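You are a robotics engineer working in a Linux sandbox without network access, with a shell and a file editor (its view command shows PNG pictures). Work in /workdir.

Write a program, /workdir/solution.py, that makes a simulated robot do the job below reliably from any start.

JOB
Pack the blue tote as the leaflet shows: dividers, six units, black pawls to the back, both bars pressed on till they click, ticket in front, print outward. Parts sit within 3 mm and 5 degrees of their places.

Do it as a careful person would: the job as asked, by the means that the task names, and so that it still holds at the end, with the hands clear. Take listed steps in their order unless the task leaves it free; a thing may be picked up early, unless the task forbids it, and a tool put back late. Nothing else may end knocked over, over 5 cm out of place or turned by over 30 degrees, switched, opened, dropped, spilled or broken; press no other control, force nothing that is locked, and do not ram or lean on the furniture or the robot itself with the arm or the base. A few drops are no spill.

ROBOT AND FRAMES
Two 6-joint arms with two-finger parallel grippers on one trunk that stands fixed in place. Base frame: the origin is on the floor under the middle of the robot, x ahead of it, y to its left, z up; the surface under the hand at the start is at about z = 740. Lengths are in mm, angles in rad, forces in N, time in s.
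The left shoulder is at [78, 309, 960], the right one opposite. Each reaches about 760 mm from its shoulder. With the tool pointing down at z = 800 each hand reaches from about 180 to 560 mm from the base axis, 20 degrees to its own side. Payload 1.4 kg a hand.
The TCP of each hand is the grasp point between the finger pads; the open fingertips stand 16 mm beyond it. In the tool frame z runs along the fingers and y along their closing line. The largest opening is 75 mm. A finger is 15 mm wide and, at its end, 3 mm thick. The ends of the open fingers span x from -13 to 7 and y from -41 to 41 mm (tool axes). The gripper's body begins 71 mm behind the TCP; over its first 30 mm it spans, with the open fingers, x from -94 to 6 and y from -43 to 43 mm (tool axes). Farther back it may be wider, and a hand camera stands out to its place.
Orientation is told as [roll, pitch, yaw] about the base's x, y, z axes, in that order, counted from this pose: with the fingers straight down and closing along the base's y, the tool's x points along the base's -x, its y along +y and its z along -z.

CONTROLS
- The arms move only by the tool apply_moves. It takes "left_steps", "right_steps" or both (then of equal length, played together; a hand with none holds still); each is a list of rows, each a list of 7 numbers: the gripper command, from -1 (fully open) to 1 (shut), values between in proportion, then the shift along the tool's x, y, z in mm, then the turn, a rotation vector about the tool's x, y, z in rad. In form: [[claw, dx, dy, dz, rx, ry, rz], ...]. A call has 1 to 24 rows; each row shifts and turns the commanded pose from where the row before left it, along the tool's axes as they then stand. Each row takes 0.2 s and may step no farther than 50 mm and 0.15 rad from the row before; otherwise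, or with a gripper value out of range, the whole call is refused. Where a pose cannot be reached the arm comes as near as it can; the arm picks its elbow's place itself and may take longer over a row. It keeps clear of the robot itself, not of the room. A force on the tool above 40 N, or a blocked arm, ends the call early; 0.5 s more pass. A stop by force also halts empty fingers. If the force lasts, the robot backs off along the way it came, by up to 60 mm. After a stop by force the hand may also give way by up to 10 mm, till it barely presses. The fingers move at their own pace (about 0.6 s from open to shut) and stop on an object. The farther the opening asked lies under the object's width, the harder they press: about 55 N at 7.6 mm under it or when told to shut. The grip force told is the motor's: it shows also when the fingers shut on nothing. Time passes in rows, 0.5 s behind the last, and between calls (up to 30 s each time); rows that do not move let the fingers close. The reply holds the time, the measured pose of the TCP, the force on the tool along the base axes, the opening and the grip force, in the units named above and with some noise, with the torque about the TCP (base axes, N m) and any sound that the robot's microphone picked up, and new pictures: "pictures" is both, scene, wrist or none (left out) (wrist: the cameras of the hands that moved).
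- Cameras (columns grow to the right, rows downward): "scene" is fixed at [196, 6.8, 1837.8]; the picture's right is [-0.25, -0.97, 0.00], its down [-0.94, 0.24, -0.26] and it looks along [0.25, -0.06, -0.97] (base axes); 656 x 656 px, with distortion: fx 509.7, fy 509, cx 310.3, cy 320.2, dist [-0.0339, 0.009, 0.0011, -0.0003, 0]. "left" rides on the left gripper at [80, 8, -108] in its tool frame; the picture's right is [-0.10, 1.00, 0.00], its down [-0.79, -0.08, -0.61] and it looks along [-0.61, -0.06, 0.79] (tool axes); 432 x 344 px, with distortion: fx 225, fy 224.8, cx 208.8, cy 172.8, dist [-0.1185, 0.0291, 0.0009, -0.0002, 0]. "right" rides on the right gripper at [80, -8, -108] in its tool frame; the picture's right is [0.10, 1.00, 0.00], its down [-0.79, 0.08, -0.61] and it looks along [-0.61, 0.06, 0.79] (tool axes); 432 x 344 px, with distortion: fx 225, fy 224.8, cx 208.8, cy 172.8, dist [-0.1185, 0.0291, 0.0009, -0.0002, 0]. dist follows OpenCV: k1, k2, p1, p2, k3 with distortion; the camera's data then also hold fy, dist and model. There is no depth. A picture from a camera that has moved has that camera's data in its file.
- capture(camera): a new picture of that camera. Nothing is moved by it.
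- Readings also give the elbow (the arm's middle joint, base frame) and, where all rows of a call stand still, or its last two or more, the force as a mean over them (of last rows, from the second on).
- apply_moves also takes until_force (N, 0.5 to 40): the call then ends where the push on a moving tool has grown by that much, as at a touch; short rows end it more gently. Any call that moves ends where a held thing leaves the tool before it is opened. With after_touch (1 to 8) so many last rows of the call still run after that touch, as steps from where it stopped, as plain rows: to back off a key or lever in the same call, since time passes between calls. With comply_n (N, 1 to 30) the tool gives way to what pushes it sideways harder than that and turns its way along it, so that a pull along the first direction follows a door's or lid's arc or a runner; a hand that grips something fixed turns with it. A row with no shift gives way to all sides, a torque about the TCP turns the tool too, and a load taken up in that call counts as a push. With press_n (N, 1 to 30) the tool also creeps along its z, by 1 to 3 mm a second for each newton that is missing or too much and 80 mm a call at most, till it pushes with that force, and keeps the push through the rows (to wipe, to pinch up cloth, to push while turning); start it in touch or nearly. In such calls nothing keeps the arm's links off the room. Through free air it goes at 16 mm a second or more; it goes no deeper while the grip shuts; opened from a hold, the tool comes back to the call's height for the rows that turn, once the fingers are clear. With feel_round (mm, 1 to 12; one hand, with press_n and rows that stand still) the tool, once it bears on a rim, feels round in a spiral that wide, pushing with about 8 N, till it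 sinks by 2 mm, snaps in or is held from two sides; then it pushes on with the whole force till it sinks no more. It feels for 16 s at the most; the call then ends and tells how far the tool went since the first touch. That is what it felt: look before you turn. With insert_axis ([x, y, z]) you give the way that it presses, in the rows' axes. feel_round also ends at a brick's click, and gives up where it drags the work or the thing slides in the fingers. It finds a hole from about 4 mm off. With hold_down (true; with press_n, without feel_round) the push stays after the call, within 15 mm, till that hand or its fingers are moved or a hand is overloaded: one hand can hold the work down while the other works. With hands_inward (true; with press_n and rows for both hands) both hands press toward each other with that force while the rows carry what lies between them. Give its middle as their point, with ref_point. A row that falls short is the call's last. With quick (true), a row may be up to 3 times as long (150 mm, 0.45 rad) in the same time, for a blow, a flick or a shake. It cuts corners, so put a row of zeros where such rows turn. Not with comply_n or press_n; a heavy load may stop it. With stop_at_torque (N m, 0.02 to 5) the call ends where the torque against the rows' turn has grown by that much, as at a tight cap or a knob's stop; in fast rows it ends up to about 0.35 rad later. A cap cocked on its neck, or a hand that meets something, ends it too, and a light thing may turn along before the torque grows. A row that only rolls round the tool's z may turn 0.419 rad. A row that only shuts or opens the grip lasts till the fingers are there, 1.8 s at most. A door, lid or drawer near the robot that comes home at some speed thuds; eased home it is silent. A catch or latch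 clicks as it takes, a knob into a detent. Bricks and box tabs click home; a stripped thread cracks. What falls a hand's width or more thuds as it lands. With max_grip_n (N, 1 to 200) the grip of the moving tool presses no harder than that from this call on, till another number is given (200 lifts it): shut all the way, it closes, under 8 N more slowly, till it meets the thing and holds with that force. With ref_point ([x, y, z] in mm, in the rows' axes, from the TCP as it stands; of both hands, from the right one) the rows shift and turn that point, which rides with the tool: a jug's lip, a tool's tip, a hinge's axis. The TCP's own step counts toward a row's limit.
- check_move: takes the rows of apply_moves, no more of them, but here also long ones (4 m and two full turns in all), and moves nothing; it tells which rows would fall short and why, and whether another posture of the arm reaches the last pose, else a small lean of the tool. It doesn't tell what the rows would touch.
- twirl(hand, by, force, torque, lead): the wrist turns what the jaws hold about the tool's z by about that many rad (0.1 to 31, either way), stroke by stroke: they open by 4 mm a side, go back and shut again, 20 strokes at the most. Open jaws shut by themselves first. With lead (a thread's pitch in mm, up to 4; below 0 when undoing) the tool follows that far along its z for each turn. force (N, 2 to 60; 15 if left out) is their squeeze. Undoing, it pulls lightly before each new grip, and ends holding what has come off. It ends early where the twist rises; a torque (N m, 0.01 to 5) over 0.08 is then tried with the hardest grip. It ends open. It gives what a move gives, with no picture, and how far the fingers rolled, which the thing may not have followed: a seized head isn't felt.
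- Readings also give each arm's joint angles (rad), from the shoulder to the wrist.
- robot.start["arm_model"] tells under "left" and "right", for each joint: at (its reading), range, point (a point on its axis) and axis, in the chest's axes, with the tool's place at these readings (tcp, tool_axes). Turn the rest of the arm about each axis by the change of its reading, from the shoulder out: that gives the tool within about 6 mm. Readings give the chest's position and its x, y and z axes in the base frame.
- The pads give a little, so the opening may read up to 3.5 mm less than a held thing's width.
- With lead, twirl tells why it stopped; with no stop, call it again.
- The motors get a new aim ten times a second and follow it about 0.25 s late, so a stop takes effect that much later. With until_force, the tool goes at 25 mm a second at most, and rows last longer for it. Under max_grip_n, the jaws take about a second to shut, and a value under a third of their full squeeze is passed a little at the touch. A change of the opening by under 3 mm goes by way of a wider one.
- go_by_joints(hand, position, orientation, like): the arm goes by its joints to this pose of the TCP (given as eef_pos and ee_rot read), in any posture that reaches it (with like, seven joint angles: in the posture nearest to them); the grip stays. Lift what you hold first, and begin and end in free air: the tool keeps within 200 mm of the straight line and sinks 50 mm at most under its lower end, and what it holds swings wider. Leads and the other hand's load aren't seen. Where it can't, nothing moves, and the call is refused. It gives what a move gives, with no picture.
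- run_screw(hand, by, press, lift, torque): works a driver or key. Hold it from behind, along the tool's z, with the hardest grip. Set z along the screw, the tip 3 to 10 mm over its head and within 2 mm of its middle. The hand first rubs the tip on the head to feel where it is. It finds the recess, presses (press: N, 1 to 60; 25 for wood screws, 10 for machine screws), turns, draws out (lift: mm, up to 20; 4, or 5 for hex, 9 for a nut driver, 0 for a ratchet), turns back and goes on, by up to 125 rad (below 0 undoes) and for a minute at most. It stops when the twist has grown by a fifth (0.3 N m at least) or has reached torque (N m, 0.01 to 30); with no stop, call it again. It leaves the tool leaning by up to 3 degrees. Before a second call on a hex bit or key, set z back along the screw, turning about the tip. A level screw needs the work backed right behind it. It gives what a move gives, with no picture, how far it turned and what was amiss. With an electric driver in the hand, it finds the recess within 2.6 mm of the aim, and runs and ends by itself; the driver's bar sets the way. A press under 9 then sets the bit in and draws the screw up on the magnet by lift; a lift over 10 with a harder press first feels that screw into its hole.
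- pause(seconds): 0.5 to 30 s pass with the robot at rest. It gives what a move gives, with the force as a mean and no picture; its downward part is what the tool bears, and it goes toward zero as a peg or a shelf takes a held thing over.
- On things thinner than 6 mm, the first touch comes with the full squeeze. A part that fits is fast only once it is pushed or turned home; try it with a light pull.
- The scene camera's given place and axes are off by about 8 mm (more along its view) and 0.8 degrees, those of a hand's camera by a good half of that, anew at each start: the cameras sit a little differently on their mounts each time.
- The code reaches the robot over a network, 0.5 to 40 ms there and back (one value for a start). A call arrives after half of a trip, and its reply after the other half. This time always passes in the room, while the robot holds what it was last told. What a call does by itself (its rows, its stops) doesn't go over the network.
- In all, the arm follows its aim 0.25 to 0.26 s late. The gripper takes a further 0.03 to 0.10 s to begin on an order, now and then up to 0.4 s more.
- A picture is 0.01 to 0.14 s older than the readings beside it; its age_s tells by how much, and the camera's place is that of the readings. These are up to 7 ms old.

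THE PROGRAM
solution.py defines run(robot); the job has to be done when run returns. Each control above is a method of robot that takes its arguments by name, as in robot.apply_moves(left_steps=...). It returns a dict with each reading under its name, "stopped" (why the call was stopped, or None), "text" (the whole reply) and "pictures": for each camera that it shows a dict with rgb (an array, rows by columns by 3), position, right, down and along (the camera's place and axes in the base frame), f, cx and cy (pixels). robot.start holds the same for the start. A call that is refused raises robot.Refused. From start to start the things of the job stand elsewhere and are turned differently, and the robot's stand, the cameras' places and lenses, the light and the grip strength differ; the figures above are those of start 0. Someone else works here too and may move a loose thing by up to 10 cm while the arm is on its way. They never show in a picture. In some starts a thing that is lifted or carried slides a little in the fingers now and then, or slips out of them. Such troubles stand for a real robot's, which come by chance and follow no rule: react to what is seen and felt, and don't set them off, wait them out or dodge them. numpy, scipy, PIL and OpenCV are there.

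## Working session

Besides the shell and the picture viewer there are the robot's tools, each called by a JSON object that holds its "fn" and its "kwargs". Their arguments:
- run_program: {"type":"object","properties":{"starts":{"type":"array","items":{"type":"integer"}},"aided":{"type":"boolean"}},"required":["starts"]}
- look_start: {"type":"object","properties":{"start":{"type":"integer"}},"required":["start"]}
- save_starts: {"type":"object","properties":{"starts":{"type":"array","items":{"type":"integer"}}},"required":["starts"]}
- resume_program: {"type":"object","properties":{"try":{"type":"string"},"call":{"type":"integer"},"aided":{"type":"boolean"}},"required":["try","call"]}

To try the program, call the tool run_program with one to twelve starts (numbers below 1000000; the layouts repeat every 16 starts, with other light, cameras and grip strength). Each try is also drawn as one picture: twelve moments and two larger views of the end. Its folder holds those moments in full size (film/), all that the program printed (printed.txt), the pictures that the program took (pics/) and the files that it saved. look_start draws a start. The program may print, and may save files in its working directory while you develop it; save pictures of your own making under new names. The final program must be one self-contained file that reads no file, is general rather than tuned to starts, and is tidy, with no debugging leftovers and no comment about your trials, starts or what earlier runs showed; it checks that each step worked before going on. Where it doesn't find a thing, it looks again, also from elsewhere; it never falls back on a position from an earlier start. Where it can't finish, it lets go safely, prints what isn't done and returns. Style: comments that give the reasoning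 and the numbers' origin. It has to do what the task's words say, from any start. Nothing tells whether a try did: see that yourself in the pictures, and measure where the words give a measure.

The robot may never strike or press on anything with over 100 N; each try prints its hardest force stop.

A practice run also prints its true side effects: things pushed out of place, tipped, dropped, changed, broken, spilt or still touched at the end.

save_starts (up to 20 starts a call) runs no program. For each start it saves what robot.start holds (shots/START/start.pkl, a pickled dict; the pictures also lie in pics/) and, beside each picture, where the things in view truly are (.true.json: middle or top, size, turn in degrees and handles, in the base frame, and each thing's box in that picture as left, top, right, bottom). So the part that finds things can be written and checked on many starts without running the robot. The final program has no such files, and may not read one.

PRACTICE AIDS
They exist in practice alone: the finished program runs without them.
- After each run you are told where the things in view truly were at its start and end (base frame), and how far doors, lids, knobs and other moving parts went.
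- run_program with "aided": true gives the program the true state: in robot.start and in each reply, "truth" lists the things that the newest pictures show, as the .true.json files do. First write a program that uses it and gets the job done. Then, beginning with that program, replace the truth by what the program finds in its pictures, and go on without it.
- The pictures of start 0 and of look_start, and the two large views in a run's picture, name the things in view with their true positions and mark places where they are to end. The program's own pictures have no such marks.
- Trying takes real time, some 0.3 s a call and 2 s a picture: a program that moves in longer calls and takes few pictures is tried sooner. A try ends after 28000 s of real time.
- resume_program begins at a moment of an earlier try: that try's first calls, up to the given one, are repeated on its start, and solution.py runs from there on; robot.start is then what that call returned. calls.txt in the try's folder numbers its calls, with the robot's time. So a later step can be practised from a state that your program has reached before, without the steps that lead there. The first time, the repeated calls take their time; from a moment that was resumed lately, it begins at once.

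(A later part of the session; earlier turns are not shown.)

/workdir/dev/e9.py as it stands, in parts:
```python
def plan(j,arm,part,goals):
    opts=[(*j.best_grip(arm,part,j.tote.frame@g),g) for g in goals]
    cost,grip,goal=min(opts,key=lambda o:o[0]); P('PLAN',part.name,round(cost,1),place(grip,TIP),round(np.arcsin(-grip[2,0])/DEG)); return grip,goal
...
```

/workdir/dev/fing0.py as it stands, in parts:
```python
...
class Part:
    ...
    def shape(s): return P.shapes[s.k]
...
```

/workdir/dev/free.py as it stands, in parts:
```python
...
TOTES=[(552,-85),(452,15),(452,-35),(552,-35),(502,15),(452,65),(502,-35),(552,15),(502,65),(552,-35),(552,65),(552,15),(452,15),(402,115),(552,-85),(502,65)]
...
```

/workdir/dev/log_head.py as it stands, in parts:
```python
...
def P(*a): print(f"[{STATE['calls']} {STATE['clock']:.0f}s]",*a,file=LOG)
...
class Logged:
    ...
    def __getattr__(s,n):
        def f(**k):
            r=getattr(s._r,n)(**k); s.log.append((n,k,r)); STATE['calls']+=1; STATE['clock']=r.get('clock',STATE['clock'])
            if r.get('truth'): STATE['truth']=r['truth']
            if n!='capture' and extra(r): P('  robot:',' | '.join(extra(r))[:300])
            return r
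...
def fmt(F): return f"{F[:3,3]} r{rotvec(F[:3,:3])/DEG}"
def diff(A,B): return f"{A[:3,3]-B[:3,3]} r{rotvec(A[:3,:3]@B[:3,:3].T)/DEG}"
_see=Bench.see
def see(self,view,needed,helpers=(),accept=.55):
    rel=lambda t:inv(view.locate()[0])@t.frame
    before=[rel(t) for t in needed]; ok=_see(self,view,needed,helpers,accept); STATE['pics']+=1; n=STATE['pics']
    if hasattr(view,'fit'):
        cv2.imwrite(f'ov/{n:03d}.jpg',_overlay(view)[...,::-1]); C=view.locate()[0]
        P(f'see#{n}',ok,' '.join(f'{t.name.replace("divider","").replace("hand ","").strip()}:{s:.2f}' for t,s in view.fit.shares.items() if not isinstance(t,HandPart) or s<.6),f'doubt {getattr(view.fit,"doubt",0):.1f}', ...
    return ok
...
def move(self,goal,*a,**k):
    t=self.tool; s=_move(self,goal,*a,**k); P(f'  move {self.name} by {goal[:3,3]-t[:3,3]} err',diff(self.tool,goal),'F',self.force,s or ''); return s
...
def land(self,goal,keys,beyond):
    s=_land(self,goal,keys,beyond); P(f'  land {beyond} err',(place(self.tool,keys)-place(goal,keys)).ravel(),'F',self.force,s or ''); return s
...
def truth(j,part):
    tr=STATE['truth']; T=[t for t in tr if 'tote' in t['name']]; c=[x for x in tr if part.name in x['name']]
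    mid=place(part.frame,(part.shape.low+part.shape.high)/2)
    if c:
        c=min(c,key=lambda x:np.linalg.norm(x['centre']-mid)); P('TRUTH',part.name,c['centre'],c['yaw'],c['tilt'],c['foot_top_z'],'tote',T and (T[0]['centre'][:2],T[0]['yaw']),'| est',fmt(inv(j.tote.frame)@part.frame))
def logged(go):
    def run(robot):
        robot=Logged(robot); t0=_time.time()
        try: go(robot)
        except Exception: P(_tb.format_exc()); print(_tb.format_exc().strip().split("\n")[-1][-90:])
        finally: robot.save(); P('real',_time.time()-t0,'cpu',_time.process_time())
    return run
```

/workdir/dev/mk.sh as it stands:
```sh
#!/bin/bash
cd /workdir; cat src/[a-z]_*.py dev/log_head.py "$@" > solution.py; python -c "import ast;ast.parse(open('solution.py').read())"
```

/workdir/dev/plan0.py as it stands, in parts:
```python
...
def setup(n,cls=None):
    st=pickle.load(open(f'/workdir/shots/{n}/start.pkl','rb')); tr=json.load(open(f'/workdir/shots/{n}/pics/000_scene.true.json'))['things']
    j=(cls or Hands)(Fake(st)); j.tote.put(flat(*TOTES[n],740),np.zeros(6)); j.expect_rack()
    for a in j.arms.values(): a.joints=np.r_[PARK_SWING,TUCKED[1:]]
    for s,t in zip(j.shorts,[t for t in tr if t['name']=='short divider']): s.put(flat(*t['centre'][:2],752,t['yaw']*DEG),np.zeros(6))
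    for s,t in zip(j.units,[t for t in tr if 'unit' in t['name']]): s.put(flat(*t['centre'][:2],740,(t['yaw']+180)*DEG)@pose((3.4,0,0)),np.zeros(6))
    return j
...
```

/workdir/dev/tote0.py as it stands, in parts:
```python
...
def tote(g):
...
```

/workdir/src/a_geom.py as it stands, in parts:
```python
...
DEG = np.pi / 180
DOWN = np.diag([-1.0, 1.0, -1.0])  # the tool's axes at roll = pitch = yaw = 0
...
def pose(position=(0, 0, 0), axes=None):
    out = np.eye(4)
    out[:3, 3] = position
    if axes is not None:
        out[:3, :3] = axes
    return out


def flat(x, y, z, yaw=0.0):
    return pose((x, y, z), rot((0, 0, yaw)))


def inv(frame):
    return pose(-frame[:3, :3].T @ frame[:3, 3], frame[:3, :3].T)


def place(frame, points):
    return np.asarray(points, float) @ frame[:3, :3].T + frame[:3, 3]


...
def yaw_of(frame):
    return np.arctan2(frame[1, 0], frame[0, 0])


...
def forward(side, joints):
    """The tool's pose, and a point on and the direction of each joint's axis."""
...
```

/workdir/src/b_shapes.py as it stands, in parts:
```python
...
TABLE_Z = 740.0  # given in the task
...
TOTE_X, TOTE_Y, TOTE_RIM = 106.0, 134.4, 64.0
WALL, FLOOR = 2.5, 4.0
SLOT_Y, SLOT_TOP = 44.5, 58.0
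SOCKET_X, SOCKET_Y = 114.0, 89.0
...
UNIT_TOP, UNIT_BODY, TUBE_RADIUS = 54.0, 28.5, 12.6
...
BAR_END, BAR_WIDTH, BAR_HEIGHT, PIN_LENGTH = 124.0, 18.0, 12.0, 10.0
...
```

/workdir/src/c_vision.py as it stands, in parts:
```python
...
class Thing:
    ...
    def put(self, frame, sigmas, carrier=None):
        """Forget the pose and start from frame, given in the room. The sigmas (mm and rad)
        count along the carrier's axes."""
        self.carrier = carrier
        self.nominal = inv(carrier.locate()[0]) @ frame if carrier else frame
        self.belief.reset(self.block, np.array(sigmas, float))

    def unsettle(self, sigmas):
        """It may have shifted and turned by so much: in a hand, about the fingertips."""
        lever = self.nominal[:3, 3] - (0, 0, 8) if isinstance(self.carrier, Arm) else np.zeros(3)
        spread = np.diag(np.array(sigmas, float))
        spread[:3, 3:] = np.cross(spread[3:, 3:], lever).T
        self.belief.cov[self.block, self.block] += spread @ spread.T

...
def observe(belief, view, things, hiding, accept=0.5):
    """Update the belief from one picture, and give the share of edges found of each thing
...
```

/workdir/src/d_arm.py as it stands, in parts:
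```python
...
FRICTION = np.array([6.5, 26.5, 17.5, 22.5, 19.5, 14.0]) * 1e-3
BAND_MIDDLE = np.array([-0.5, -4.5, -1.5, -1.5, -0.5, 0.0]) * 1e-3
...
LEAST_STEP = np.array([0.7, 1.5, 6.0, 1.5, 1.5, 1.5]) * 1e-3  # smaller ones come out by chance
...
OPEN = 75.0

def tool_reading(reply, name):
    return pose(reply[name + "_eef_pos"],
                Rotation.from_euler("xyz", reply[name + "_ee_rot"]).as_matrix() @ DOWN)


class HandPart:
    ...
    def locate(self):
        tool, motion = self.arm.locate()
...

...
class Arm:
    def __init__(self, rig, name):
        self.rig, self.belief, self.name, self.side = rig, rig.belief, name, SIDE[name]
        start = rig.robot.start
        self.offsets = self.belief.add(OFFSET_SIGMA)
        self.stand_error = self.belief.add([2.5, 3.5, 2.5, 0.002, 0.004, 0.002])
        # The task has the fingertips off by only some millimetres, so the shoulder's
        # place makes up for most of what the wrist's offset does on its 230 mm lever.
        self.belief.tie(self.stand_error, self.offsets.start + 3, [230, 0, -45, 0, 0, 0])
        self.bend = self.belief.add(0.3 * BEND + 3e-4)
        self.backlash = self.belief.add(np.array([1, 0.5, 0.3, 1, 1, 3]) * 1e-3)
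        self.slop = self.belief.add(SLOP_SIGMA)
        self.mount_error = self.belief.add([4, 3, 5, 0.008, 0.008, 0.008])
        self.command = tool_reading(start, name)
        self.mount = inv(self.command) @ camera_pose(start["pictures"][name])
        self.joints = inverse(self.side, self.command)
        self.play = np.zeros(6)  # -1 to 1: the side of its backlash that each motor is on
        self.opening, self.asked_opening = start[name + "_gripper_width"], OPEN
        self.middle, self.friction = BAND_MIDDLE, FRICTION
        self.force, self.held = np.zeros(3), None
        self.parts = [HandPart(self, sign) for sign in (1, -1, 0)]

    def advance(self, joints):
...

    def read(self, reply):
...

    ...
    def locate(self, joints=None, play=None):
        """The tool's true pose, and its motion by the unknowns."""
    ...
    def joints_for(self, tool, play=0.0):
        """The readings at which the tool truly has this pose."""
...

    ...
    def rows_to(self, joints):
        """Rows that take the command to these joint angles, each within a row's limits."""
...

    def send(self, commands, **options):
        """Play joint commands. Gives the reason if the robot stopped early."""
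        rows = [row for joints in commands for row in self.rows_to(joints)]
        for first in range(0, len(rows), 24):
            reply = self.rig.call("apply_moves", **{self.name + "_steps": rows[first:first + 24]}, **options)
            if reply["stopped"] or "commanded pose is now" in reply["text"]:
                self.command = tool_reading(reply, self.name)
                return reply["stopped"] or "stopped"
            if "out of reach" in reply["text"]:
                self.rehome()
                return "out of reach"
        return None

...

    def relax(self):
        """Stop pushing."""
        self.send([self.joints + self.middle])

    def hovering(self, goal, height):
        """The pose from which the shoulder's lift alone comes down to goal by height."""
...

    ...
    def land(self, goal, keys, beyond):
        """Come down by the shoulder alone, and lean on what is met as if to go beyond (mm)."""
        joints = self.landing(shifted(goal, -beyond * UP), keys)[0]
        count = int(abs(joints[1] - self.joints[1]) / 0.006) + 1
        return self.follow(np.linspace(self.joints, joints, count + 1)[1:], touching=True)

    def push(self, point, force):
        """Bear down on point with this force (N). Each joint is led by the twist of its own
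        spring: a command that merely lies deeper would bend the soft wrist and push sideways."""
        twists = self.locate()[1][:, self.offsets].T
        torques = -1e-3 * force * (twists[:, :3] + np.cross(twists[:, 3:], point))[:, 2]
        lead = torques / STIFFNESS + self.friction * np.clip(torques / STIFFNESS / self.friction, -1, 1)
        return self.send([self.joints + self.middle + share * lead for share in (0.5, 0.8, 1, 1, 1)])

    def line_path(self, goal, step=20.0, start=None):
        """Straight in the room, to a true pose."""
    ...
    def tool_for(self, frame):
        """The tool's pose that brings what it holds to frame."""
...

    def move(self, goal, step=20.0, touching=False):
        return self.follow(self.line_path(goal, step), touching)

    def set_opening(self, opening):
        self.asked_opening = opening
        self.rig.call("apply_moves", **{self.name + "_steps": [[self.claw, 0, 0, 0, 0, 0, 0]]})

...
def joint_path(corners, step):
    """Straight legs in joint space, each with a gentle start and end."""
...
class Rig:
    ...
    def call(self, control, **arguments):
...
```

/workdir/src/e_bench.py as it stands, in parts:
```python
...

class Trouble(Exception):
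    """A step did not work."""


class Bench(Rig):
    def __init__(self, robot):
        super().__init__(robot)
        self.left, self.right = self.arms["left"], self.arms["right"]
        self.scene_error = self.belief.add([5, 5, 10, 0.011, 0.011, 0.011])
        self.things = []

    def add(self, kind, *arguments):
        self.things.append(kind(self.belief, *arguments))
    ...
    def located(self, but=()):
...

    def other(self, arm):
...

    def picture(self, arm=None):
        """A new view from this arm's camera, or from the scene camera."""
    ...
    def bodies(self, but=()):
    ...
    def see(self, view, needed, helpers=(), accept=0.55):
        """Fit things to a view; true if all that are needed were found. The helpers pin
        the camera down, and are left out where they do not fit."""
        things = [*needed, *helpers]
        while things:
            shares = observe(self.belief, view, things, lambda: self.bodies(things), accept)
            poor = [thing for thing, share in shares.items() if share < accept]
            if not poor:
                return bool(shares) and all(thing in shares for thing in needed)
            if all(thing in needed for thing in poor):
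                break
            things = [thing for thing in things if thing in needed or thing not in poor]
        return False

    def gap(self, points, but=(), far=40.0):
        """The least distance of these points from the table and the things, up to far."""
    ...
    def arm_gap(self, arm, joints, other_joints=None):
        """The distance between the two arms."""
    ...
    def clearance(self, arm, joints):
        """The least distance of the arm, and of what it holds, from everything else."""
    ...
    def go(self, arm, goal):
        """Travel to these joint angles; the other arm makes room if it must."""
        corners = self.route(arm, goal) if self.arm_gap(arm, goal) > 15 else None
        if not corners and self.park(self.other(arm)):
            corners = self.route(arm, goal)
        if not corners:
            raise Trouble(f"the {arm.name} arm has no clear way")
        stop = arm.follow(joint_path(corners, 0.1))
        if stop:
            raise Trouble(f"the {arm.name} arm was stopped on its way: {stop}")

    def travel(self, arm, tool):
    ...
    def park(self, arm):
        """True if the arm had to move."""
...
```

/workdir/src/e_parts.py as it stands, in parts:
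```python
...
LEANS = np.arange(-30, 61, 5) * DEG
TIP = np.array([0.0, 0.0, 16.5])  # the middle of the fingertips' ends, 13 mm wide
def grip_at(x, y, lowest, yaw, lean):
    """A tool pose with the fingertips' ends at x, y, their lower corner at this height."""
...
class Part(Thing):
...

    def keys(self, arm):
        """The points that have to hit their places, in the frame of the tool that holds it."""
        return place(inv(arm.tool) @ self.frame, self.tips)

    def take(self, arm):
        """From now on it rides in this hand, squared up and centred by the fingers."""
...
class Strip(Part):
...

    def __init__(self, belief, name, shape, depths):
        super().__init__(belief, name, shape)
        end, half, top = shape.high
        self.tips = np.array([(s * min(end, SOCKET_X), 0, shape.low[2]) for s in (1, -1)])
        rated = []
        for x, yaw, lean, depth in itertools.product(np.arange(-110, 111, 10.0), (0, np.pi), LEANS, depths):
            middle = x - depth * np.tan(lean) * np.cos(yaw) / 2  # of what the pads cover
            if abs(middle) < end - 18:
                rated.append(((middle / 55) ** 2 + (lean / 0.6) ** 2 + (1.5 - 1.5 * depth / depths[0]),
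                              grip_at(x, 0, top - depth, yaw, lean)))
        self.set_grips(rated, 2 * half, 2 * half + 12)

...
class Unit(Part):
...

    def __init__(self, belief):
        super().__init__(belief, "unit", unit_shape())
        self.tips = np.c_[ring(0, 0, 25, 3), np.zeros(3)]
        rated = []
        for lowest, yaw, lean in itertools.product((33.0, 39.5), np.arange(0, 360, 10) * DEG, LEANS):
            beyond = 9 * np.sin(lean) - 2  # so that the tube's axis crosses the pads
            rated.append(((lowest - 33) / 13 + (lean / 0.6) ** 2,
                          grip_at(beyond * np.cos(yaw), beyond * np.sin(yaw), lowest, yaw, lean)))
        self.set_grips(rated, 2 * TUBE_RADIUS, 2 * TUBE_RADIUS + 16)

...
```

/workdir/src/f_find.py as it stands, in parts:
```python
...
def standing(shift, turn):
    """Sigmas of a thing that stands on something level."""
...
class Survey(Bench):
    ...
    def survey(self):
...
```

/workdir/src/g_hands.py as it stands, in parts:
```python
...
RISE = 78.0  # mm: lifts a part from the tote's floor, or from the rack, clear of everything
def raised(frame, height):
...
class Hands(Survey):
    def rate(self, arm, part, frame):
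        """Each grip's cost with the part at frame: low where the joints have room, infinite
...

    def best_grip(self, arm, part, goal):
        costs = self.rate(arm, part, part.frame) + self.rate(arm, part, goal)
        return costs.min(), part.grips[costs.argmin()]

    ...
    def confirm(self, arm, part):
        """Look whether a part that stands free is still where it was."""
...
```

```bash
cd /workdir; python - <<'E'
p='src/d_arm.py'; s=open(p).read()
a=s.index('    def send(self'); b=s.index('    def relax(')
s=s[:a]+'''    def send(self, commands):
        """Play joint commands."""
        rows = [row for joints in commands for row in self.rows_to(joints)]
        for first in range(0, len(rows), 24):
            self.play_rows(rows[first:first + 24])

    def play_rows(self, rows):
        reply = self.rig.call("apply_moves", **{self.name + "_steps": rows})
        if reply["stopped"] or "commanded pose is now" in reply["text"] or "out of reach" in reply["text"]:
            self.command, self.adrift = tool_reading(reply, self.name), True
            if self.held and "left the tool" in reply["text"]:
                self.held.lose()
            raise Trouble(f"the {self.name} arm did not get there: {reply['stopped']}")

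    def rehome(self):
        """After a stop the command is known only roughly; in free air this sets it anew."""
        self.command, self.adrift = forward(self.side, self.joints)[0], False
        angles = Rotation.from_matrix(self.command[:3, :3] @ DOWN).as_euler("xyz")
        with contextlib.suppress(self.rig.robot.Refused):
            self.rig.call("go_by_joints", hand=self.name, position=self.command[:3, 3].tolist(),
                          orientation=angles.tolist())

    def follow(self, path, touching=False):
        """Lead each moving joint by its friction; then return the command to the middle of
        the friction band, so that the arm does not creep."""
        stale = np.exp(-abs(path[-1] - self.joints).max() / 0.6)
        self.middle = BAND_MIDDLE + stale * (self.middle - BAND_MIDDLE)
        commands, heading = [], np.zeros(6)
        for joints in path:
            moving = abs(joints - self.joints) > LEAST_STEP
            heading = np.where(moving, np.sign(joints - self.joints), heading)
            commands.append(joints + self.middle + self.friction * heading)
            self.advance(np.where(moving, joints, self.joints))
        self.send(commands + 2 * commands[-1:] + [path[-1] + self.middle])
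        if not touching:
            self.learn(path[-1] - self.joints, heading)

    def learn(self, miss, heading):
        """What is missed in free air tells where the friction band lies in this posture. A
        miss that hardly moves the tool (under 70 mm per rad: a nearly straight elbow) is
        not chased, for the robot takes poses and not joint angles."""
        tool, motion = self.locate()
        twists = motion[:, self.offsets].T
        slopes = np.c_[twists[:, :3] + np.cross(twists[:, 3:], tool[:3, 3]), 150 * twists[:, 3:]]
        felt = slopes @ slopes.T
        miss = np.linalg.solve(felt + 70**2 * np.eye(6), felt @ miss) * abs(heading)
        miss *= 0.02 / max(abs(miss).max(), 0.02)
        self.middle = np.clip(self.middle + 0.6 * miss, -FRICTION - 0.01, FRICTION + 0.01)
        self.friction = np.clip(self.friction + 0.25 * miss * heading, 0.7 * FRICTION, 1.4 * FRICTION)

'''+s[b:]
s=s.replace("        return self.follow(np.linspace(","        self.follow(np.linspace(").replace("        return self.send([self.joints + self.middle + share","        self.send([self.joints + self.middle + share").replace("        return self.follow(self.line_path(goal, step), touching)","        self.follow(self.line_path(goal, step), touching)")
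s=s.replace('''        self.rig.call("apply_moves", **{self.name + "_steps": [[self.claw, 0, 0, 0, 0, 0, 0]]})''','''        self.play_rows([[self.claw, 0, 0, 0, 0, 0, 0]])''')
s=s.replace('''        self.force, self.held = np.zeros(3), None''','''        self.force, self.held, self.adrift = np.zeros(3), None, False''')
s=s.replace('''def tool_reading(''','''class Trouble(Exception):
    """A step did not work."""


def tool_reading(''')
open(p,'w').write(s)

p='src/e_bench.py'; s=open(p).read()
s=s.replace('''class Trouble(Exception):
    """A step did not work."""


''','')
s=s.replace('''        stop = arm.follow(joint_path(corners, 0.1))
        if stop:
            raise Trouble(f"the {arm.name} arm was stopped on its way: {stop}")
''','''        if arm.adrift:
            arm.rehome()
        if abs(goal - arm.joints).max() > 0.02:
            arm.follow(joint_path(corners, 0.1))
''')
open(p,'w').write(s)

p='src/e_parts.py'; s=open(p).read()
s=s.replace('''    def keys(self, arm):''','''    def lose(self):
        """Its pose is unknown from now on; last_seen is where to start looking."""
        self.last_seen = self.frame
        if isinstance(self.carrier, Arm):
            self.carrier.held = None
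        self.carrier = self.nominal = None

    def keys(self, arm):''')
open(p,'w').write(s)

p='src/g_hands.py'; s=open(p).read()
a=s.index('    def best_grip(')
s=s[:a]+'''    def confirm(self, arm, part, shift):
        """Look whether a part that stands free is still where it was, give or take shift (mm)."""
        part.unsettle(standing(shift, shift / 100))
        self.tote.unsettle(standing(0.5, 0.002))
        return self.see(self.picture(arm), [part], [self.tote, self.rack], 0.5)

    def pick(self, arm, part, grip):
        arm.set_opening(OPEN)
        self.travel(arm, raised(part.frame @ grip, RISE))
        seen = self.confirm(arm, part, 2.5)
        if seen:
            arm.set_opening(part.opening)
            arm.move(raised(part.frame @ grip, 34))
            seen = self.confirm(arm, part, 0.7) or min(self.shares.get(part, 1), 1) > 0.3
        if not seen:
            part.lose()
            raise Trouble(f"the {part.name} is not where it was")
        arm.move(arm.hovering(part.frame @ grip, 5), 8)
        arm.aim(part.frame @ grip, TIP[None], 1.2)
        arm.land(part.frame @ grip, TIP[None], 0)
        arm.set_opening(0)
        part.take(arm)
        # The pads give, so the opening reads up to 3.5 mm under the width.
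        if not -4 < arm.opening - part.width < 2:
            part.lose()
            raise Trouble(f"the fingers did not close on the {part.name}")
        arm.move(raised(arm.tool, RISE), 12)

    def watch(self, arm, tool, target, yaw):
        """Have the other hand's camera look at target from the side, clear of this tool pose."""
        watcher, joints = self.other(arm), arm.joints_for(tool)
        for distance in (230, 260, 300, 340, 380, 420):
            vantage = self.vantage(watcher, target, yaw, distance, 30 * DEG)
            if vantage is not None and self.arm_gap(watcher, watcher.joints_for(vantage), joints) > 35:
                self.travel(watcher, vantage)
                return [watcher, arm]
        return [arm]

    def look_at(self, part, cameras):
        """Fit a part and the tote, each in whichever picture shows it."""
        found = set()
        for camera in cameras:
            self.see(self.picture(camera), [], [part, self.tote], 0.6)
            found |= {thing for thing, share in self.shares.items() if share >= 0.6}
        return found

    def look_at_load(self, arm, cameras, slide):
        """The load may have slid by so many mm in the fingers, and turned by as many degrees."""
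        part = arm.held
        self.tote.unsettle(standing(0.7, 0.003))
        for share in (1, 3):
            part.unsettle(share * slide * np.array([1, 0.03, 1, 0.03 * DEG, DEG, part.spin * DEG]))
            if part in self.look_at(part, cameras):
                return
        raise Trouble(f"the {part.name} is not seen in the hand")

    def target(self, arm, goal, height=0.0):
        """The tool's pose that has its load this high over goal, which is in the tote's frame."""
        return arm.tool_for(raised(self.tote.frame @ goal, height))

    def misfit(self, part, goal):
        """How far each of the part's tips is from its place, along the tote's axes."""
        return place(inv(self.tote.frame) @ part.frame, part.tips) - place(goal, part.tips)

    def approach(self, arm, goal, entry, hover, tolerance, cameras):
        """Land the load entry mm over goal, from a hover that much higher again."""
        part = arm.held
        over_rim = TOTE_RIM + 20 - place(goal, part.tips)[0, 2]
        self.travel(arm, self.target(arm, goal, max(entry + 25, over_rim)))
        self.look_at_load(arm, cameras, 3.0)
        arm.move(arm.hovering(self.target(arm, goal, entry), hover), 10)
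        self.look_at_load(arm, cameras, 1.0)
        arm.aim(self.target(arm, goal, entry), part.keys(arm), tolerance)
        arm.land(self.target(arm, goal, entry), part.keys(arm), 2)

    def release(self, arm, frame, sigmas, carrier):
        """Let go of the load, which is then expected at frame, and rise clear of it."""
        part, arm.held = arm.held, None
        part.put(frame, sigmas, carrier)
        arm.relax()
        arm.set_opening(part.opening)
        arm.move(raised(arm.tool, 55), 12)
        arm.set_opening(OPEN)

    def press(self, point, forces):
        """Press on a point (tote's frame) with shut fingertips, harder step by step; true if
        something snapped. The hand that can stand most upright does it, as a leaning wrist
        gives way."""
        options = []
        for arm, yaw, lean in itertools.product(self.arms.values(), (-25, 0, 25), LEANS[LEANS >= 0]):
            tool = grip_at(*place(self.tote.frame, point), yaw * DEG, lean)
            margin = arm.margin(np.array([tool, raised(tool, 40)])).min()
            if margin > 0.05:
                options.append((lean + 0.06 / margin + abs(yaw) / 500, arm, inv(self.tote.frame) @ tool))
        _, arm, tool = min(options, key=lambda option: option[0])
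        arm.set_opening(0)
        self.travel(arm, raised(self.tote.frame @ tool, 40))
        self.tote.unsettle(standing(1, 0.003))
        self.see(self.picture(arm), [self.tote])
        arm.move(arm.hovering(self.tote.frame @ tool, 7), 12)
        arm.aim(self.tote.frame @ tool, TIP[None], 1.2)
        arm.land(self.tote.frame @ tool, TIP[None], 3)
        self.heard = ""
        for force in forces:
            if not self.snapped():
                arm.push(place(arm.tool, TIP), force)
        arm.relax()
        arm.move(raised(arm.tool, 40), touching=True)
        arm.set_opening(OPEN)
        self.tote.unsettle(standing(2, 0.01))
        return self.snapped()

    def snapped(self):
        return "snap" in self.heard or "click" in self.heard
'''
s=s.replace("min(self.shares.get(part, 1), 1) > 0.3","self.shares.get(part, 1) > 0.3")
open(p,'w').write(s)

p='src/e_bench.py'; s=open(p).read()
s=s.replace('''        things = [*needed, *helpers]
        while things:
            shares = observe(self.belief, view, things, lambda: self.bodies(things), accept)
''','''        things, self.shares = [*needed, *helpers], {}
        while things:
            shares = observe(self.belief, view, things, lambda: self.bodies(things), accept)
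            self.shares.update(shares)
''')
s=s.replace('''        self.things = []
''','''        self.things = []
        self.shares = {}  # of each thing's edges that the last look found
''')
open(p,'w').write(s)
p='src/e_parts.py'; s=open(p).read()
s=s.replace('''    def __init__(self, belief, name, shape, depths):''','''    spin = 0.03  # the flat pads leave it no turn about the fingers

    def __init__(self, belief, name, shape, depths):''')
s=s.replace('''    def __init__(self, belief):
        super().__init__(belief, "unit"''','''    spin = 1.0  # the round tube can roll between the pads

    def __init__(self, belief):
        super().__init__(belief, "unit"''')
open(p,'w').write(s)
E
cat > src/h_job.py <<'E'


# ----------------------------------------------------------------------------
# The job
# ----------------------------------------------------------------------------

# The parts' places in the tote's frame, as the leaflet shows them.
HALF_TURN = flat(0, 0, 0, np.pi)
LONG_PLACE = flat(0, 0, FLOOR, np.pi / 2)
SHORT_PLACES = [flat(0, y, FLOOR) for y in (SLOT_Y, -SLOT_Y)]
BAR_PLACES = [flat(0, y, TOTE_RIM) for y in (SOCKET_Y, -SOCKET_Y)]
TICKET_PLACE = flat(-108.6, 0, 14, np.pi / 2)
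# Cells that are hard to reach come first, while the others can still serve as stopovers.
CELLS = [flat(52.5 * x, 88.9 * y, FLOOR) for x, y in ((1, -1), (-1, -1), (1, 0), (1, 1), (-1, 0), (-1, 1))]
TUBE_IN_CELL = pose((3.8, 0, 0))  # a unit sits in the middle of its cell, its tube a little behind
# Where an insertion has failed, the next aims lie round the first (mm along and across).
AIM_OFFSETS = [(0, 0), (0, 0), (0, 1.2), (0, -1.2), (1.2, 0), (-1.2, 0)]
TRIES = 8


class Job(Hands):
    def __init__(self, robot):
        super().__init__(robot)
        self.packed = {}  # part: its place in the tote's frame
        self.spots = []  # places on the table where units have stood

    def holder(self, part):
        return part.carrier if isinstance(part.carrier, Arm) else None

    def persist(self, step, *arguments):
        """Repeat a step until it says that it is done."""
        trouble = Trouble("a part does not stay in its place")
        for attempt in range(TRIES):
            try:
                if step(attempt, *arguments):
                    return
            except Trouble as error:
                trouble = error
                self.recover(error)
        raise trouble

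    def recover(self, error):
        for arm in self.arms.values():
            if self.clearance(arm, arm.joints) < 12:
                if not arm.held and arm.asked_opening == 0:
                    arm.set_opening(arm.opening + 12)
                arm.move(raised(arm.tool, 50), 10, touching=True)
        for part in self.things:
            if part.nominal is None:
                raise RuntimeError("lost " + part.name)

    def fetch(self, parts, places):
        """Take up whichever of these parts goes best to one of the places; give that place."""
        frames = [self.tote.frame @ goal for goal in places]
        for part in parts:
            arm = self.holder(part)
            if arm:
                return arm, max(places, key=lambda goal: arm.margin(self.target(arm, goal)))
        options = []
        for arm, part in itertools.product(self.arms.values(), parts):
            here = self.rate(arm, part, part.frame)
            for goal, frame in zip(places, frames):
                costs = here + self.rate(arm, part, frame) if np.isfinite(here).any() else here
                options.append((costs.min(), arm, part, part.grips[costs.argmin()], goal))
        cost, arm, part, grip, goal = min(options, key=lambda option: option[0])
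        if cost == np.inf:
            raise Trouble(f"no grip takes the {part.name} to its place")
        self.pick(arm, part, grip)
        return arm, goal

    def insert(self, attempt, arm, goal, entry, hover, watch_yaw):
        """Thread the load into its guides, which it meets entry mm over goal, and let go."""
        part = arm.held
        cameras = self.watch(arm, self.target(arm, goal, entry), place(self.tote.frame @ goal, (0, 0, entry)),
                             watch_yaw * arm.side)
        aim = goal @ pose((*AIM_OFFSETS[attempt % len(AIM_OFFSETS)], 0))
        self.approach(arm, aim, entry, hover, 0.7, cameras)
        # The first 15 mm show whether both ends went in; the soft arm leans with some 4 N.
        arm.move(self.target(arm, aim, max(entry - 15, -4)), 4, touching=True)
        self.look_at_load(arm, cameras, 1.5)
        if self.misfit(part, goal)[:, 2].max() > entry - 5:
            arm.move(raised(arm.tool, hover + 12), 8, touching=True)
            raise Trouble(f"the {part.name} does not go in")
        if entry > 15:
            arm.move(self.target(arm, goal, -4), 8, touching=True)
            self.look_at_load(arm, cameras, 1.5)
        height = max(self.misfit(part, goal)[:, 2].mean(), 0)
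        self.release(arm, self.tote.frame @ raised(goal, height / 2), [0.8, 0.8, 1.5 + height / 2, 0.02, 0.02, 0.005],
                     self.tote)
        if part not in self.look_at(part, cameras):
            part.lose()
            raise Trouble(f"the {part.name} is not seen in its place")
        return part

    def put_divider(self, attempt, parts, goal, watch_yaw):
        arm, goal = self.fetch([part for part in parts if part not in self.packed], [goal, goal @ HALF_TURN])
        part = self.insert(attempt, arm, goal, SLOT_TOP - 1 - FLOOR, 12, watch_yaw)
        self.packed[part] = goal
        return True

    def put_bar(self, attempt, goal):
        arm, goal = self.fetch([bar for bar in self.bars if bar not in self.packed], [goal, goal @ HALF_TURN])
        bar = self.insert(attempt, arm, goal, PIN_LENGTH - 1, 7, 80 * DEG)
        self.packed[bar] = goal
        return True

    def latch_bar(self, attempt, goal):
        """Both pins snap together, at some 15 N; pressing on one end does nothing."""
        return self.press(place(goal, (0, 0, BAR_HEIGHT)), (8, 12, 16, 20, 24))

    def put_ticket(self, attempt):
        arm, goal = self.fetch([self.ticket], [TICKET_PLACE])
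        self.packed[self.insert(attempt, arm, goal, TOTE_RIM - 4 - goal[2, 3], 8, 20 * DEG)] = goal
        return True

    def stopovers(self, unit):
        """Free places to turn a unit at, or to leave it for the other hand."""
        frames = [self.tote.frame @ cell @ turn @ TUBE_IN_CELL for cell in CELLS for turn in (np.eye(4), HALF_TURN)]
        frames += [flat(*spot, TABLE_Z, yaw) for spot in self.spots for yaw in np.arange(8) * 45 * DEG]
        outline = unit.shape.outline[unit.shape.outline[:, 2] < UNIT_BODY + 1][::4]
        return [frame for frame in frames if self.gap(place(frame, outline), [unit], 8) > 3.5]

    def next_leg(self, unit, goal, stopovers):
        """The first leg of the cheapest way to goal: its cost in all, arm, grip and end.
        A leg costs as much as an awkward grip."""
        frames, arms = [goal, unit.frame, *stopovers], list(self.arms.values())
        rates = np.array([[self.rate(arm, unit, frame) for frame in frames] for arm in arms])
        legs = np.array([(rates + rates[:, [k]]).min((0, 2)) for k in range(len(frames))]) + 2.5
        remaining = np.r_[0, np.full(len(frames) - 1, np.inf)]
        for _ in range(2):
            remaining = np.minimum(remaining, (legs + remaining).min(1))
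        end = (legs[1] + remaining).argmin()
        side, grip = np.unravel_index((rates[:, 1] + rates[:, end]).argmin(), rates[:, 1].shape)
        return legs[1, end] + remaining[end], arms[side], unit.grips[grip], frames[end]

    def put_unit(self, attempt, goal):
        """One leg on a unit's way to goal; true once it stands there."""
        loose = [unit for unit in self.units if unit not in self.packed]
        unit = next((unit for unit in loose if self.holder(unit)), None)
        if not unit:
            frame = self.tote.frame @ goal
            inside = [unit for unit in loose if np.linalg.norm((unit.frame - frame)[:2, 3]) < 30]
            plans = [(*self.next_leg(unit, frame, []), unit) for unit in inside or loose]
            if min(plan[0] for plan in plans) > 6:
                nearest = sorted(inside or loose, key=lambda unit: np.linalg.norm(unit.frame[:2, 3] - (300, frame[1, 3])))
                plans += [(*self.next_leg(unit, frame, self.stopovers(unit)), unit) for unit in nearest[:1]]
            cost, arm, grip, end, unit = min(plans, key=lambda plan: plan[0])
            if cost == np.inf:
                raise Trouble("no grip takes a unit to its cell")
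            self.leg_end = inv(self.tote.frame) @ end
            self.pick(arm, unit, grip)
        arm, end = self.holder(unit), self.leg_end
        self.approach(arm, end, 0, 5, 0.6, [arm])
        in_tote = abs(end[1, 3]) < TOTE_Y
        self.release(arm, self.tote.frame @ end, standing(1.5, 0.03), self.tote if in_tote else None)
        if not self.see(self.picture(arm), [unit], [self.tote]):
            unit.lose()
            raise Trouble("a unit is not seen where it was set down")
        if self.unit_sits(unit, goal):
            self.packed[unit] = goal
        return unit in self.packed

    def unit_sits(self, unit, goal):
        """The task allows 3 mm and 5 degrees; the rest is left for the camera's error."""
        error = inv(self.tote.frame @ goal) @ unit.frame
        return np.linalg.norm(error[:2, 3]) < 1.7 and abs(yaw_of(error)) < 3 * DEG

    def pack(self):
        self.survey()
        self.spots = [unit.frame[:2, 3] for unit in self.located() if unit in self.units]
        self.persist(self.put_divider, [self.long], LONG_PLACE, 40 * DEG)
        for goal in SHORT_PLACES:
            self.persist(self.put_divider, self.shorts, goal, 75 * DEG)
        for cell in CELLS:
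            self.persist(self.put_unit, cell @ TUBE_IN_CELL)
        for goal in BAR_PLACES:
            self.persist(self.put_bar, goal)
            self.persist(self.latch_bar, goal)
        self.persist(self.put_ticket)
        for arm in self.arms.values():
            self.park(arm)
E
python - <<'E'
p='/workdir/dev/log_head.py'; s=open(p).read()
s=s.replace('''def logged(go):''','''def _hook(cls,name,after=None,before=None):
    f=getattr(cls,name)
    def g(self,*a,**k):
        if before: before(self,*a)
        r=f(self,*a,**k)
        if after: after(self,r,*a)
        return r
    setattr(cls,name,g)
_hook(Hands,'pick',before=lambda j,arm,part,grip:P('PICK',arm.name,part.name,part.frame[:2,3],round(yaw_of(part.frame)/DEG),'tip',place(grip,TIP),'lean',round(np.arcsin(-grip[2,0])/DEG)),after=lambda j,r,arm,*a:P('  width',arm.opening))
_hook(Job,'recover',before=lambda j,e:P('TROUBLE',e))
_hook(Job,'insert',after=lambda j,part,*a:truth(j,part))
_hook(Job,'unit_sits',after=lambda j,r,unit,goal:(P('SITS',r,diff(inv(j.tote.frame)@unit.frame,goal)),truth(j,unit)))
_hook(Arm,'push',after=lambda a,r,p,f:P('  push',f,a.force))
_hook(Hands,'look_at_load',after=lambda j,r,arm,*a:P('  load',fmt(inv(j.tote.frame)@arm.held.frame),'inhand',arm.belief.mean[arm.held.block]*[1,1,1,57,57,57]))
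def logged(go):''')
s=s.replace("    rel=lambda t:","    if QUIET: return _see(self,view,needed,helpers,accept)\n    rel=lambda t:")
s=s.replace("_see=Bench.see","QUIET=[]\n_see=Bench.see")
s=s.replace("def logged(go):","_hook(Survey,'choose',before=lambda *a:QUIET.append(1),after=lambda j,r,v,t,*a:(QUIET.clear(),P('choose',t.name,r,fmt(t.frame) if r else '')))\ndef logged(go):")
s=s.replace("""s.log.append((n,k,r));""","""s.log.append((n,k,r));""")
open(p,'w').write(s)
E
cat > dev/full.py <<'E'
def go(robot): Job(robot).pack()
run=logged(go)
E
cat > dev/plan2.py <<'E'
from plan0 import *
import sys
for n in map(int,sys.argv[1:]):
    j=setup(n,Job); t0=time.time(); out=[]
    for part,goal in zip([j.long,*j.shorts],[LONG_PLACE,*SHORT_PLACES]): part.put(j.tote.frame@goal,np.zeros(6))
    j.units=j.located() and [u for u in j.units if u.nominal is not None]; j.spots=[u.frame[:2,3] for u in j.units]
    def pick(arm,unit,grip): out.append(f"{arm.name[0]}{round(np.arcsin(-grip[2,0])/DEG)}"); unit.carrier=None; j.cur=unit; raise StopIteration
    j.pick=pick
    try:
      for cell in CELLS:
        goal=cell@TUBE_IN_CELL
        for k in range(4):
            try: j.put_unit(0,goal)
            except StopIteration: pass
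            j.cur.put(j.tote.frame@j.leg_end,np.zeros(6))
            if j.unit_sits(j.cur,goal): j.packed[j.cur]=goal; out.append('|'); break
            out.append('(%d,%d,%d)'%(*j.leg_end[:2,3],yaw_of(j.leg_end)/DEG))
    except Trouble as e: out.append(str(e))
    print(n,TOTES[n],len(j.units),' '.join(out),round(time.time()-t0))
E
cd dev; (python plan2.py 0 1 2 3 4 5 6 7 > /tmp/a.txt 2>&1 &  python plan2.py 8 9 10 11 12 13 14 15 > /tmp/b.txt 2>&1; wait); cat /tmp/a.txt /tmp/b.txt
```

```text
0 (552, -85) 6 r50 | l45 | l5 (-114,210,45) r30 | l0 (-122,325,-45) l40 | l15 (-114,210,90) r25 | l45 (-114,210,90) l20 | 10
1 (452, 15) 6 l30 | l15 | l20 | l15 | l35 | l-10 | 2
2 (452, -35) 6 r30 | l20 | l25 | l15 | l10 | l35 | 2
3 (552, -35) 6 l55 | l35 | l5 (-124,228,45) r40 | l50 | l-20 | l55 (-115,332,135) l15 | 6
4 (502, 15) 6 l40 | l25 | l40 | l-15 | l10 | l30 (-102,333,135) l5 | 4
5 (452, 65) 6 l25 | l10 | l15 | l5 | l-5 | l40 | 2
6 (502, -35) 6 l50 | l30 | l5 (-103,210,45) r30 | l-20 | l20 | l35 (-123,321,135) l5 | 7
7 (552, 15) 6 l60 | l30 | l5 (-108,210,-45) l40 | l40 | l-15 | l45 (-112,327,135) l10 | 6
8 (502, 65) 6 l35 | l15 | l35 | l20 | l5 | l40 (-115,323,135) l5 | 5
9 (552, -35) 6 l15 (-48,88,0) r30 | l35 | l5 (-109,213,45) r35 | l-5 (-121,323,0) l35 | l45 (-121,323,135) l25 | no grip takes a unit to its cell 10
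10 (552, 65) 6 l40 | l25 | l5 (-121,309,90) l35 | l50 | l15 | l40 (-121,309,135) l10 | 5
11 (552, 15) 6 l55 | l30 | l0 (-130,223,-45) l40 | l40 | l-15 | l40 (-113,346,135) l10 | 5
12 (452, 15) 6 l30 | l15 | l25 | l10 | l0 | l-5 | 2
13 (402, 115) 6 l10 | l5 | l5 | l0 | l0 | l-5 | 3
14 (552, -85) 6 r50 | l50 | l5 (-121,216,45) r30 | l0 (-121,216,-45) l40 | l0 (-121,216,45) r25 | l45 (-126,333,135) l20 | 10
15 (502, 65) 6 l30 | l15 | l30 | l20 | l5 | l25 (-121,331,135) l5 | 4
```

```bash
cd /workdir; dev/mk.sh dev/full.py
```

```text
(no output)
```

{"fn": "run_program", "kwargs": {"starts": [1,4,7,13], "aided": true}}

```text
start 1: the program ran to its end; ended at 737 s after 435 calls; force stops 0; side effects: none; picture: runs/013_start1/film.png
truly, at the start (base frame, mm): long divider middle [440.0, -253.0, 777.0], turned 0.0 degrees; short divider middle [475.0, -177.0, 777.0], turned 0.0 degrees; short divider middle [458.0, -218.0, 777.0], turned -4.0 degrees; finished ratchet unit middle [338.0, 230.0, 767.0], turned -3.0 degrees; finished ratchet unit middle [352.0, 337.0, 767.0], turned -3.0 degrees; finished ratchet unit middle [450.0, 239.0, 767.0], turned -174.0 degrees; finished ratchet unit middle [467.0, 365.0, 767.0], turned 8.0 degrees; finished ratchet unit middle [603.0, 241.0, 767.0], turned 3.0 degrees; finished ratchet unit middle [661.0, 352.0, 767.0], turned 163.0 degrees; lot ticket middle [328.0, -198.0, 789.0], turned -90.0 degrees; yellow stacking bar middle [440.0, -291.0, 753.0], turned -90.0 degrees; yellow stacking bar middle [440.0, -331.0, 753.0], turned -90.0 degrees; blue tote middle [452.0, 15.0, 772.0], turned -90.0 degrees; folded blue t-shirt middle [318.0, 603.0, 769.0], turned -89.0 degrees; folded blue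 t-shirt middle [325.0, 606.0, 749.0], turned -91.0 degrees; leaflet middle [695.0, -29.0, 873.0], turned -91.0 degrees
truly, at the end (base frame, mm): long divider middle [451.0, 17.0, 769.0], turned 90.0 degrees; short divider middle [455.0, -27.0, 806.0], turned -1.0 degrees; short divider middle [452.0, 62.0, 769.0], turned 0.0 degrees; finished ratchet unit middle [505.0, 106.0, 771.0], turned 180.0 degrees; finished ratchet unit middle [398.0, -72.0, 771.0], turned -180.0 degrees; finished ratchet unit middle [504.0, -71.0, 771.0], turned -180.0 degrees; finished ratchet unit middle [506.0, 17.0, 771.0], turned -180.0 degrees; finished ratchet unit middle [400.0, 17.0, 771.0], turned -180.0 degrees; finished ratchet unit middle [399.0, 105.0, 771.0], turned 180.0 degrees; lot ticket middle [345.0, 16.0, 811.0], turned -87.0 degrees; yellow stacking bar middle [452.0, -72.0, 805.0], turned -90.0 degrees; yellow stacking bar middle [452.0, 106.0, 805.0], turned -90.0 degrees; blue tote middle [452.0, 17.0, 772.0], turned -90.0 degrees; leaflet middle [695.0, -29.0, 873.0], turned -91.0 degrees
RuntimeError: lost ticket

start 4: the program ran to its end; ended at 13 s after 4 calls; force stops 0; side effects: none; picture: runs/013_start4/film.png
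truly, at the start (base frame, mm): long divider middle [490.0, -253.0, 777.0], turned 0.0 degrees; short divider middle [525.0, -177.0, 777.0], turned 0.0 degrees; short divider middle [500.0, -226.0, 777.0], turned -3.0 degrees; finished ratchet unit middle [380.0, 237.0, 767.0], turned 5.0 degrees; finished ratchet unit middle [403.0, 348.0, 767.0], turned 0.0 degrees; finished ratchet unit middle [501.0, 224.0, 767.0], turned -168.0 degrees; finished ratchet unit middle [516.0, 328.0, 767.0], turned 6.0 degrees; finished ratchet unit middle [653.0, 241.0, 767.0], turned -5.0 degrees; finished ratchet unit middle [684.0, 361.0, 767.0], turned -175.0 degrees; lot ticket middle [378.0, -198.0, 789.0], turned -90.0 degrees; yellow stacking bar middle [490.0, -291.0, 753.0], turned -90.0 degrees; yellow stacking bar middle [490.0, -331.0, 753.0], turned -90.0 degrees; blue tote middle [502.0, 15.0, 772.0], turned -90.0 degrees; folded blue t-shirt middle [369.0, 603.0, 769.0], turned -89.0 degrees; leaflet middle [742.0, -25.0, 873.0], turned -90.0 degrees; folded blue t-shirt middle [376.0, 606.0, 749.0], turned -91.0 degrees
truly, at the end (base frame, mm): long divider middle [490.0, -253.0, 777.0], turned 0.0 degrees; short divider middle [525.0, -177.0, 777.0], turned 0.0 degrees; short divider middle [500.0, -226.0, 777.0], turned -3.0 degrees; finished ratchet unit middle [380.0, 237.0, 767.0], turned 5.0 degrees; finished ratchet unit middle [403.0, 348.0, 767.0], turned 0.0 degrees; finished ratchet unit middle [501.0, 224.0, 767.0], turned -168.0 degrees; finished ratchet unit middle [516.0, 328.0, 767.0], turned 6.0 degrees; finished ratchet unit middle [653.0, 241.0, 767.0], turned -5.0 degrees; finished ratchet unit middle [684.0, 361.0, 767.0], turned -175.0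 degrees; lot ticket middle [378.0, -198.0, 789.0], turned -90.0 degrees; yellow stacking bar middle [490.0, -291.0, 753.0], turned -90.0 degrees; yellow stacking bar middle [490.0, -331.0, 753.0], turned -90.0 degrees; folded blue t-shirt middle [369.0, 603.0, 769.0], turned -89.0 degrees; folded blue t-shirt middle [376.0, 606.0, 749.0], turned -91.0 degrees; jack board middle [354.0, -717.0, 755.0], turned -90.0 degrees; jack board middle [420.0, -717.0, 755.0], turned -90.0 degrees
<run_path>.Trouble: the tote was not found

start 7: the program ran to its end; ended at 887 s after 515 calls; force stops 0; side effects: none; picture: runs/013_start7/film.png
truly, at the start (base frame, mm): long divider middle [540.0, -253.0, 777.0], turned 0.0 degrees; short divider middle [555.0, -186.0, 777.0], turned 1.0 degrees; short divider middle [569.0, -229.0, 777.0], turned 2.0 degrees; finished ratchet unit middle [447.0, 226.0, 767.0], turned 6.0 degrees; finished ratchet unit middle [443.0, 342.0, 767.0], turned -7.0 degrees; finished ratchet unit middle [568.0, 229.0, 767.0], turned -178.0 degrees; finished ratchet unit middle [575.0, 363.0, 767.0], turned 0.0 degrees; finished ratchet unit middle [714.0, 240.0, 767.0], turned 1.0 degrees; finished ratchet unit middle [710.0, 358.0, 767.0], turned 169.0 degrees; lot ticket middle [428.0, -198.0, 789.0], turned -90.0 degrees; yellow stacking bar middle [540.0, -291.0, 753.0], turned -90.0 degrees; yellow stacking bar middle [540.0, -331.0, 753.0], turned -90.0 degrees; folded blue t-shirt middle [419.0, 603.0, 769.0], turned -89.0 degrees; folded blue t-shirt middle [426.0, 606.0, 749.0], turned -91.0 degrees; jack board middle [404.0, -717.0, 755.0], turned -90.0 degrees; jack board middle [470.0, -717.0, 755.0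], turned -90.0 degrees
truly, at the end (base frame, mm): long divider middle [551.0, 14.0, 769.0], turned 90.0 degrees; short divider middle [551.0, -30.0, 769.0], turned 0.0 degrees; short divider middle [551.0, 59.0, 769.0], turned 0.0 degrees; finished ratchet unit middle [602.0, 15.0, 771.0], turned -179.0 degrees; finished ratchet unit middle [498.0, -75.0, 771.0], turned 179.0 degrees; finished ratchet unit middle [604.0, -74.0, 771.0], turned 179.0 degrees; finished ratchet unit middle [497.0, 15.0, 771.0], turned -179.0 degrees; finished ratchet unit middle [497.0, 103.0, 771.0], turned -180.0 degrees; finished ratchet unit middle [602.0, 104.0, 771.0], turned -179.0 degrees; lot ticket middle [443.0, 14.0, 791.0], turned -90.0 degrees; yellow stacking bar middle [551.0, -75.0, 805.0], turned -90.0 degrees; yellow stacking bar middle [551.0, 103.0, 805.0], turned -90.0 degrees; folded blue t-shirt middle [419.0, 603.0, 769.0], turned -89.0 degrees; folded blue t-shirt middle [426.0, 606.0, 749.0], turned -91.0 degrees; jack board middle [404.0, -717.0, 755.0], turned -90.0 degrees; jack board middle [470.0, -717.0, 755.0], turned -90.0 degrees

start 13: the program ran to its end; ended at 273 s after 138 calls; force stops 0; side effects: none; picture: runs/013_start13/film.png
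truly, at the start (base frame, mm): long divider middle [390.0, -153.0, 777.0], turned 0.0 degrees; short divider middle [425.0, -77.0, 777.0], turned 0.0 degrees; short divider middle [411.0, -123.0, 777.0], turned 1.0 degrees; finished ratchet unit middle [306.0, 329.0, 767.0], turned 0.0 degrees; finished ratchet unit middle [283.0, 432.0, 767.0], turned -17.0 degrees; finished ratchet unit middle [427.0, 333.0, 767.0], turned 175.0 degrees; finished ratchet unit middle [416.0, 446.0, 767.0], turned 18.0 degrees; finished ratchet unit middle [548.0, 342.0, 767.0], turned 6.0 degrees; finished ratchet unit middle [550.0, 449.0, 767.0], turned 166.0 degrees; lot ticket middle [278.0, -98.0, 789.0], turned -90.0 degrees; yellow stacking bar middle [390.0, -191.0, 753.0], turned -90.0 degrees; yellow stacking bar middle [390.0, -231.0, 753.0], turned -90.0 degrees; folded blue t-shirt middle [269.0, 703.0, 769.0], turned -89.0 degrees; blue tote middle [402.0, 115.0, 772.0], turned -90.0 degrees; folded blue t-shirt middle [276.0, 706.0, 749.0], turned -91.0 degrees; leaflet middle [642.0, 75.0, 873.0], turned -90.0 degrees
truly, at the end (base frame, mm): long divider middle [402.0, 116.0, 769.0], turned 90.0 degrees; short divider middle [402.0, 160.0, 769.0], turned 0.0 degrees; short divider middle [402.0, 72.0, 769.0], turned 0.0 degrees; finished ratchet unit middle [306.0, 329.0, 767.0], turned 0.0 degrees; finished ratchet unit middle [283.0, 432.0, 767.0], turned -17.0 degrees; finished ratchet unit middle [427.0, 333.0, 767.0], turned 175.0 degrees; finished ratchet unit middle [416.0, 446.0, 767.0], turned 18.0 degrees; finished ratchet unit middle [548.0, 342.0, 767.0], turned 6.0 degrees; finished ratchet unit middle [550.0, 449.0, 767.0], turned 166.0 degrees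; lot ticket middle [278.0, -98.0, 789.0], turned -90.0 degrees; yellow stacking bar middle [390.0, -191.0, 753.0], turned -90.0 degrees; yellow stacking bar middle [390.0, -231.0, 753.0], turned -90.0 degrees; blue tote middle [402.0, 116.0, 772.0], turned -90.0 degrees; leaflet middle [642.0, 75.0, 873.0], turned -90.0 degrees
TypeError: 'NoneType' object is not subscriptable
```

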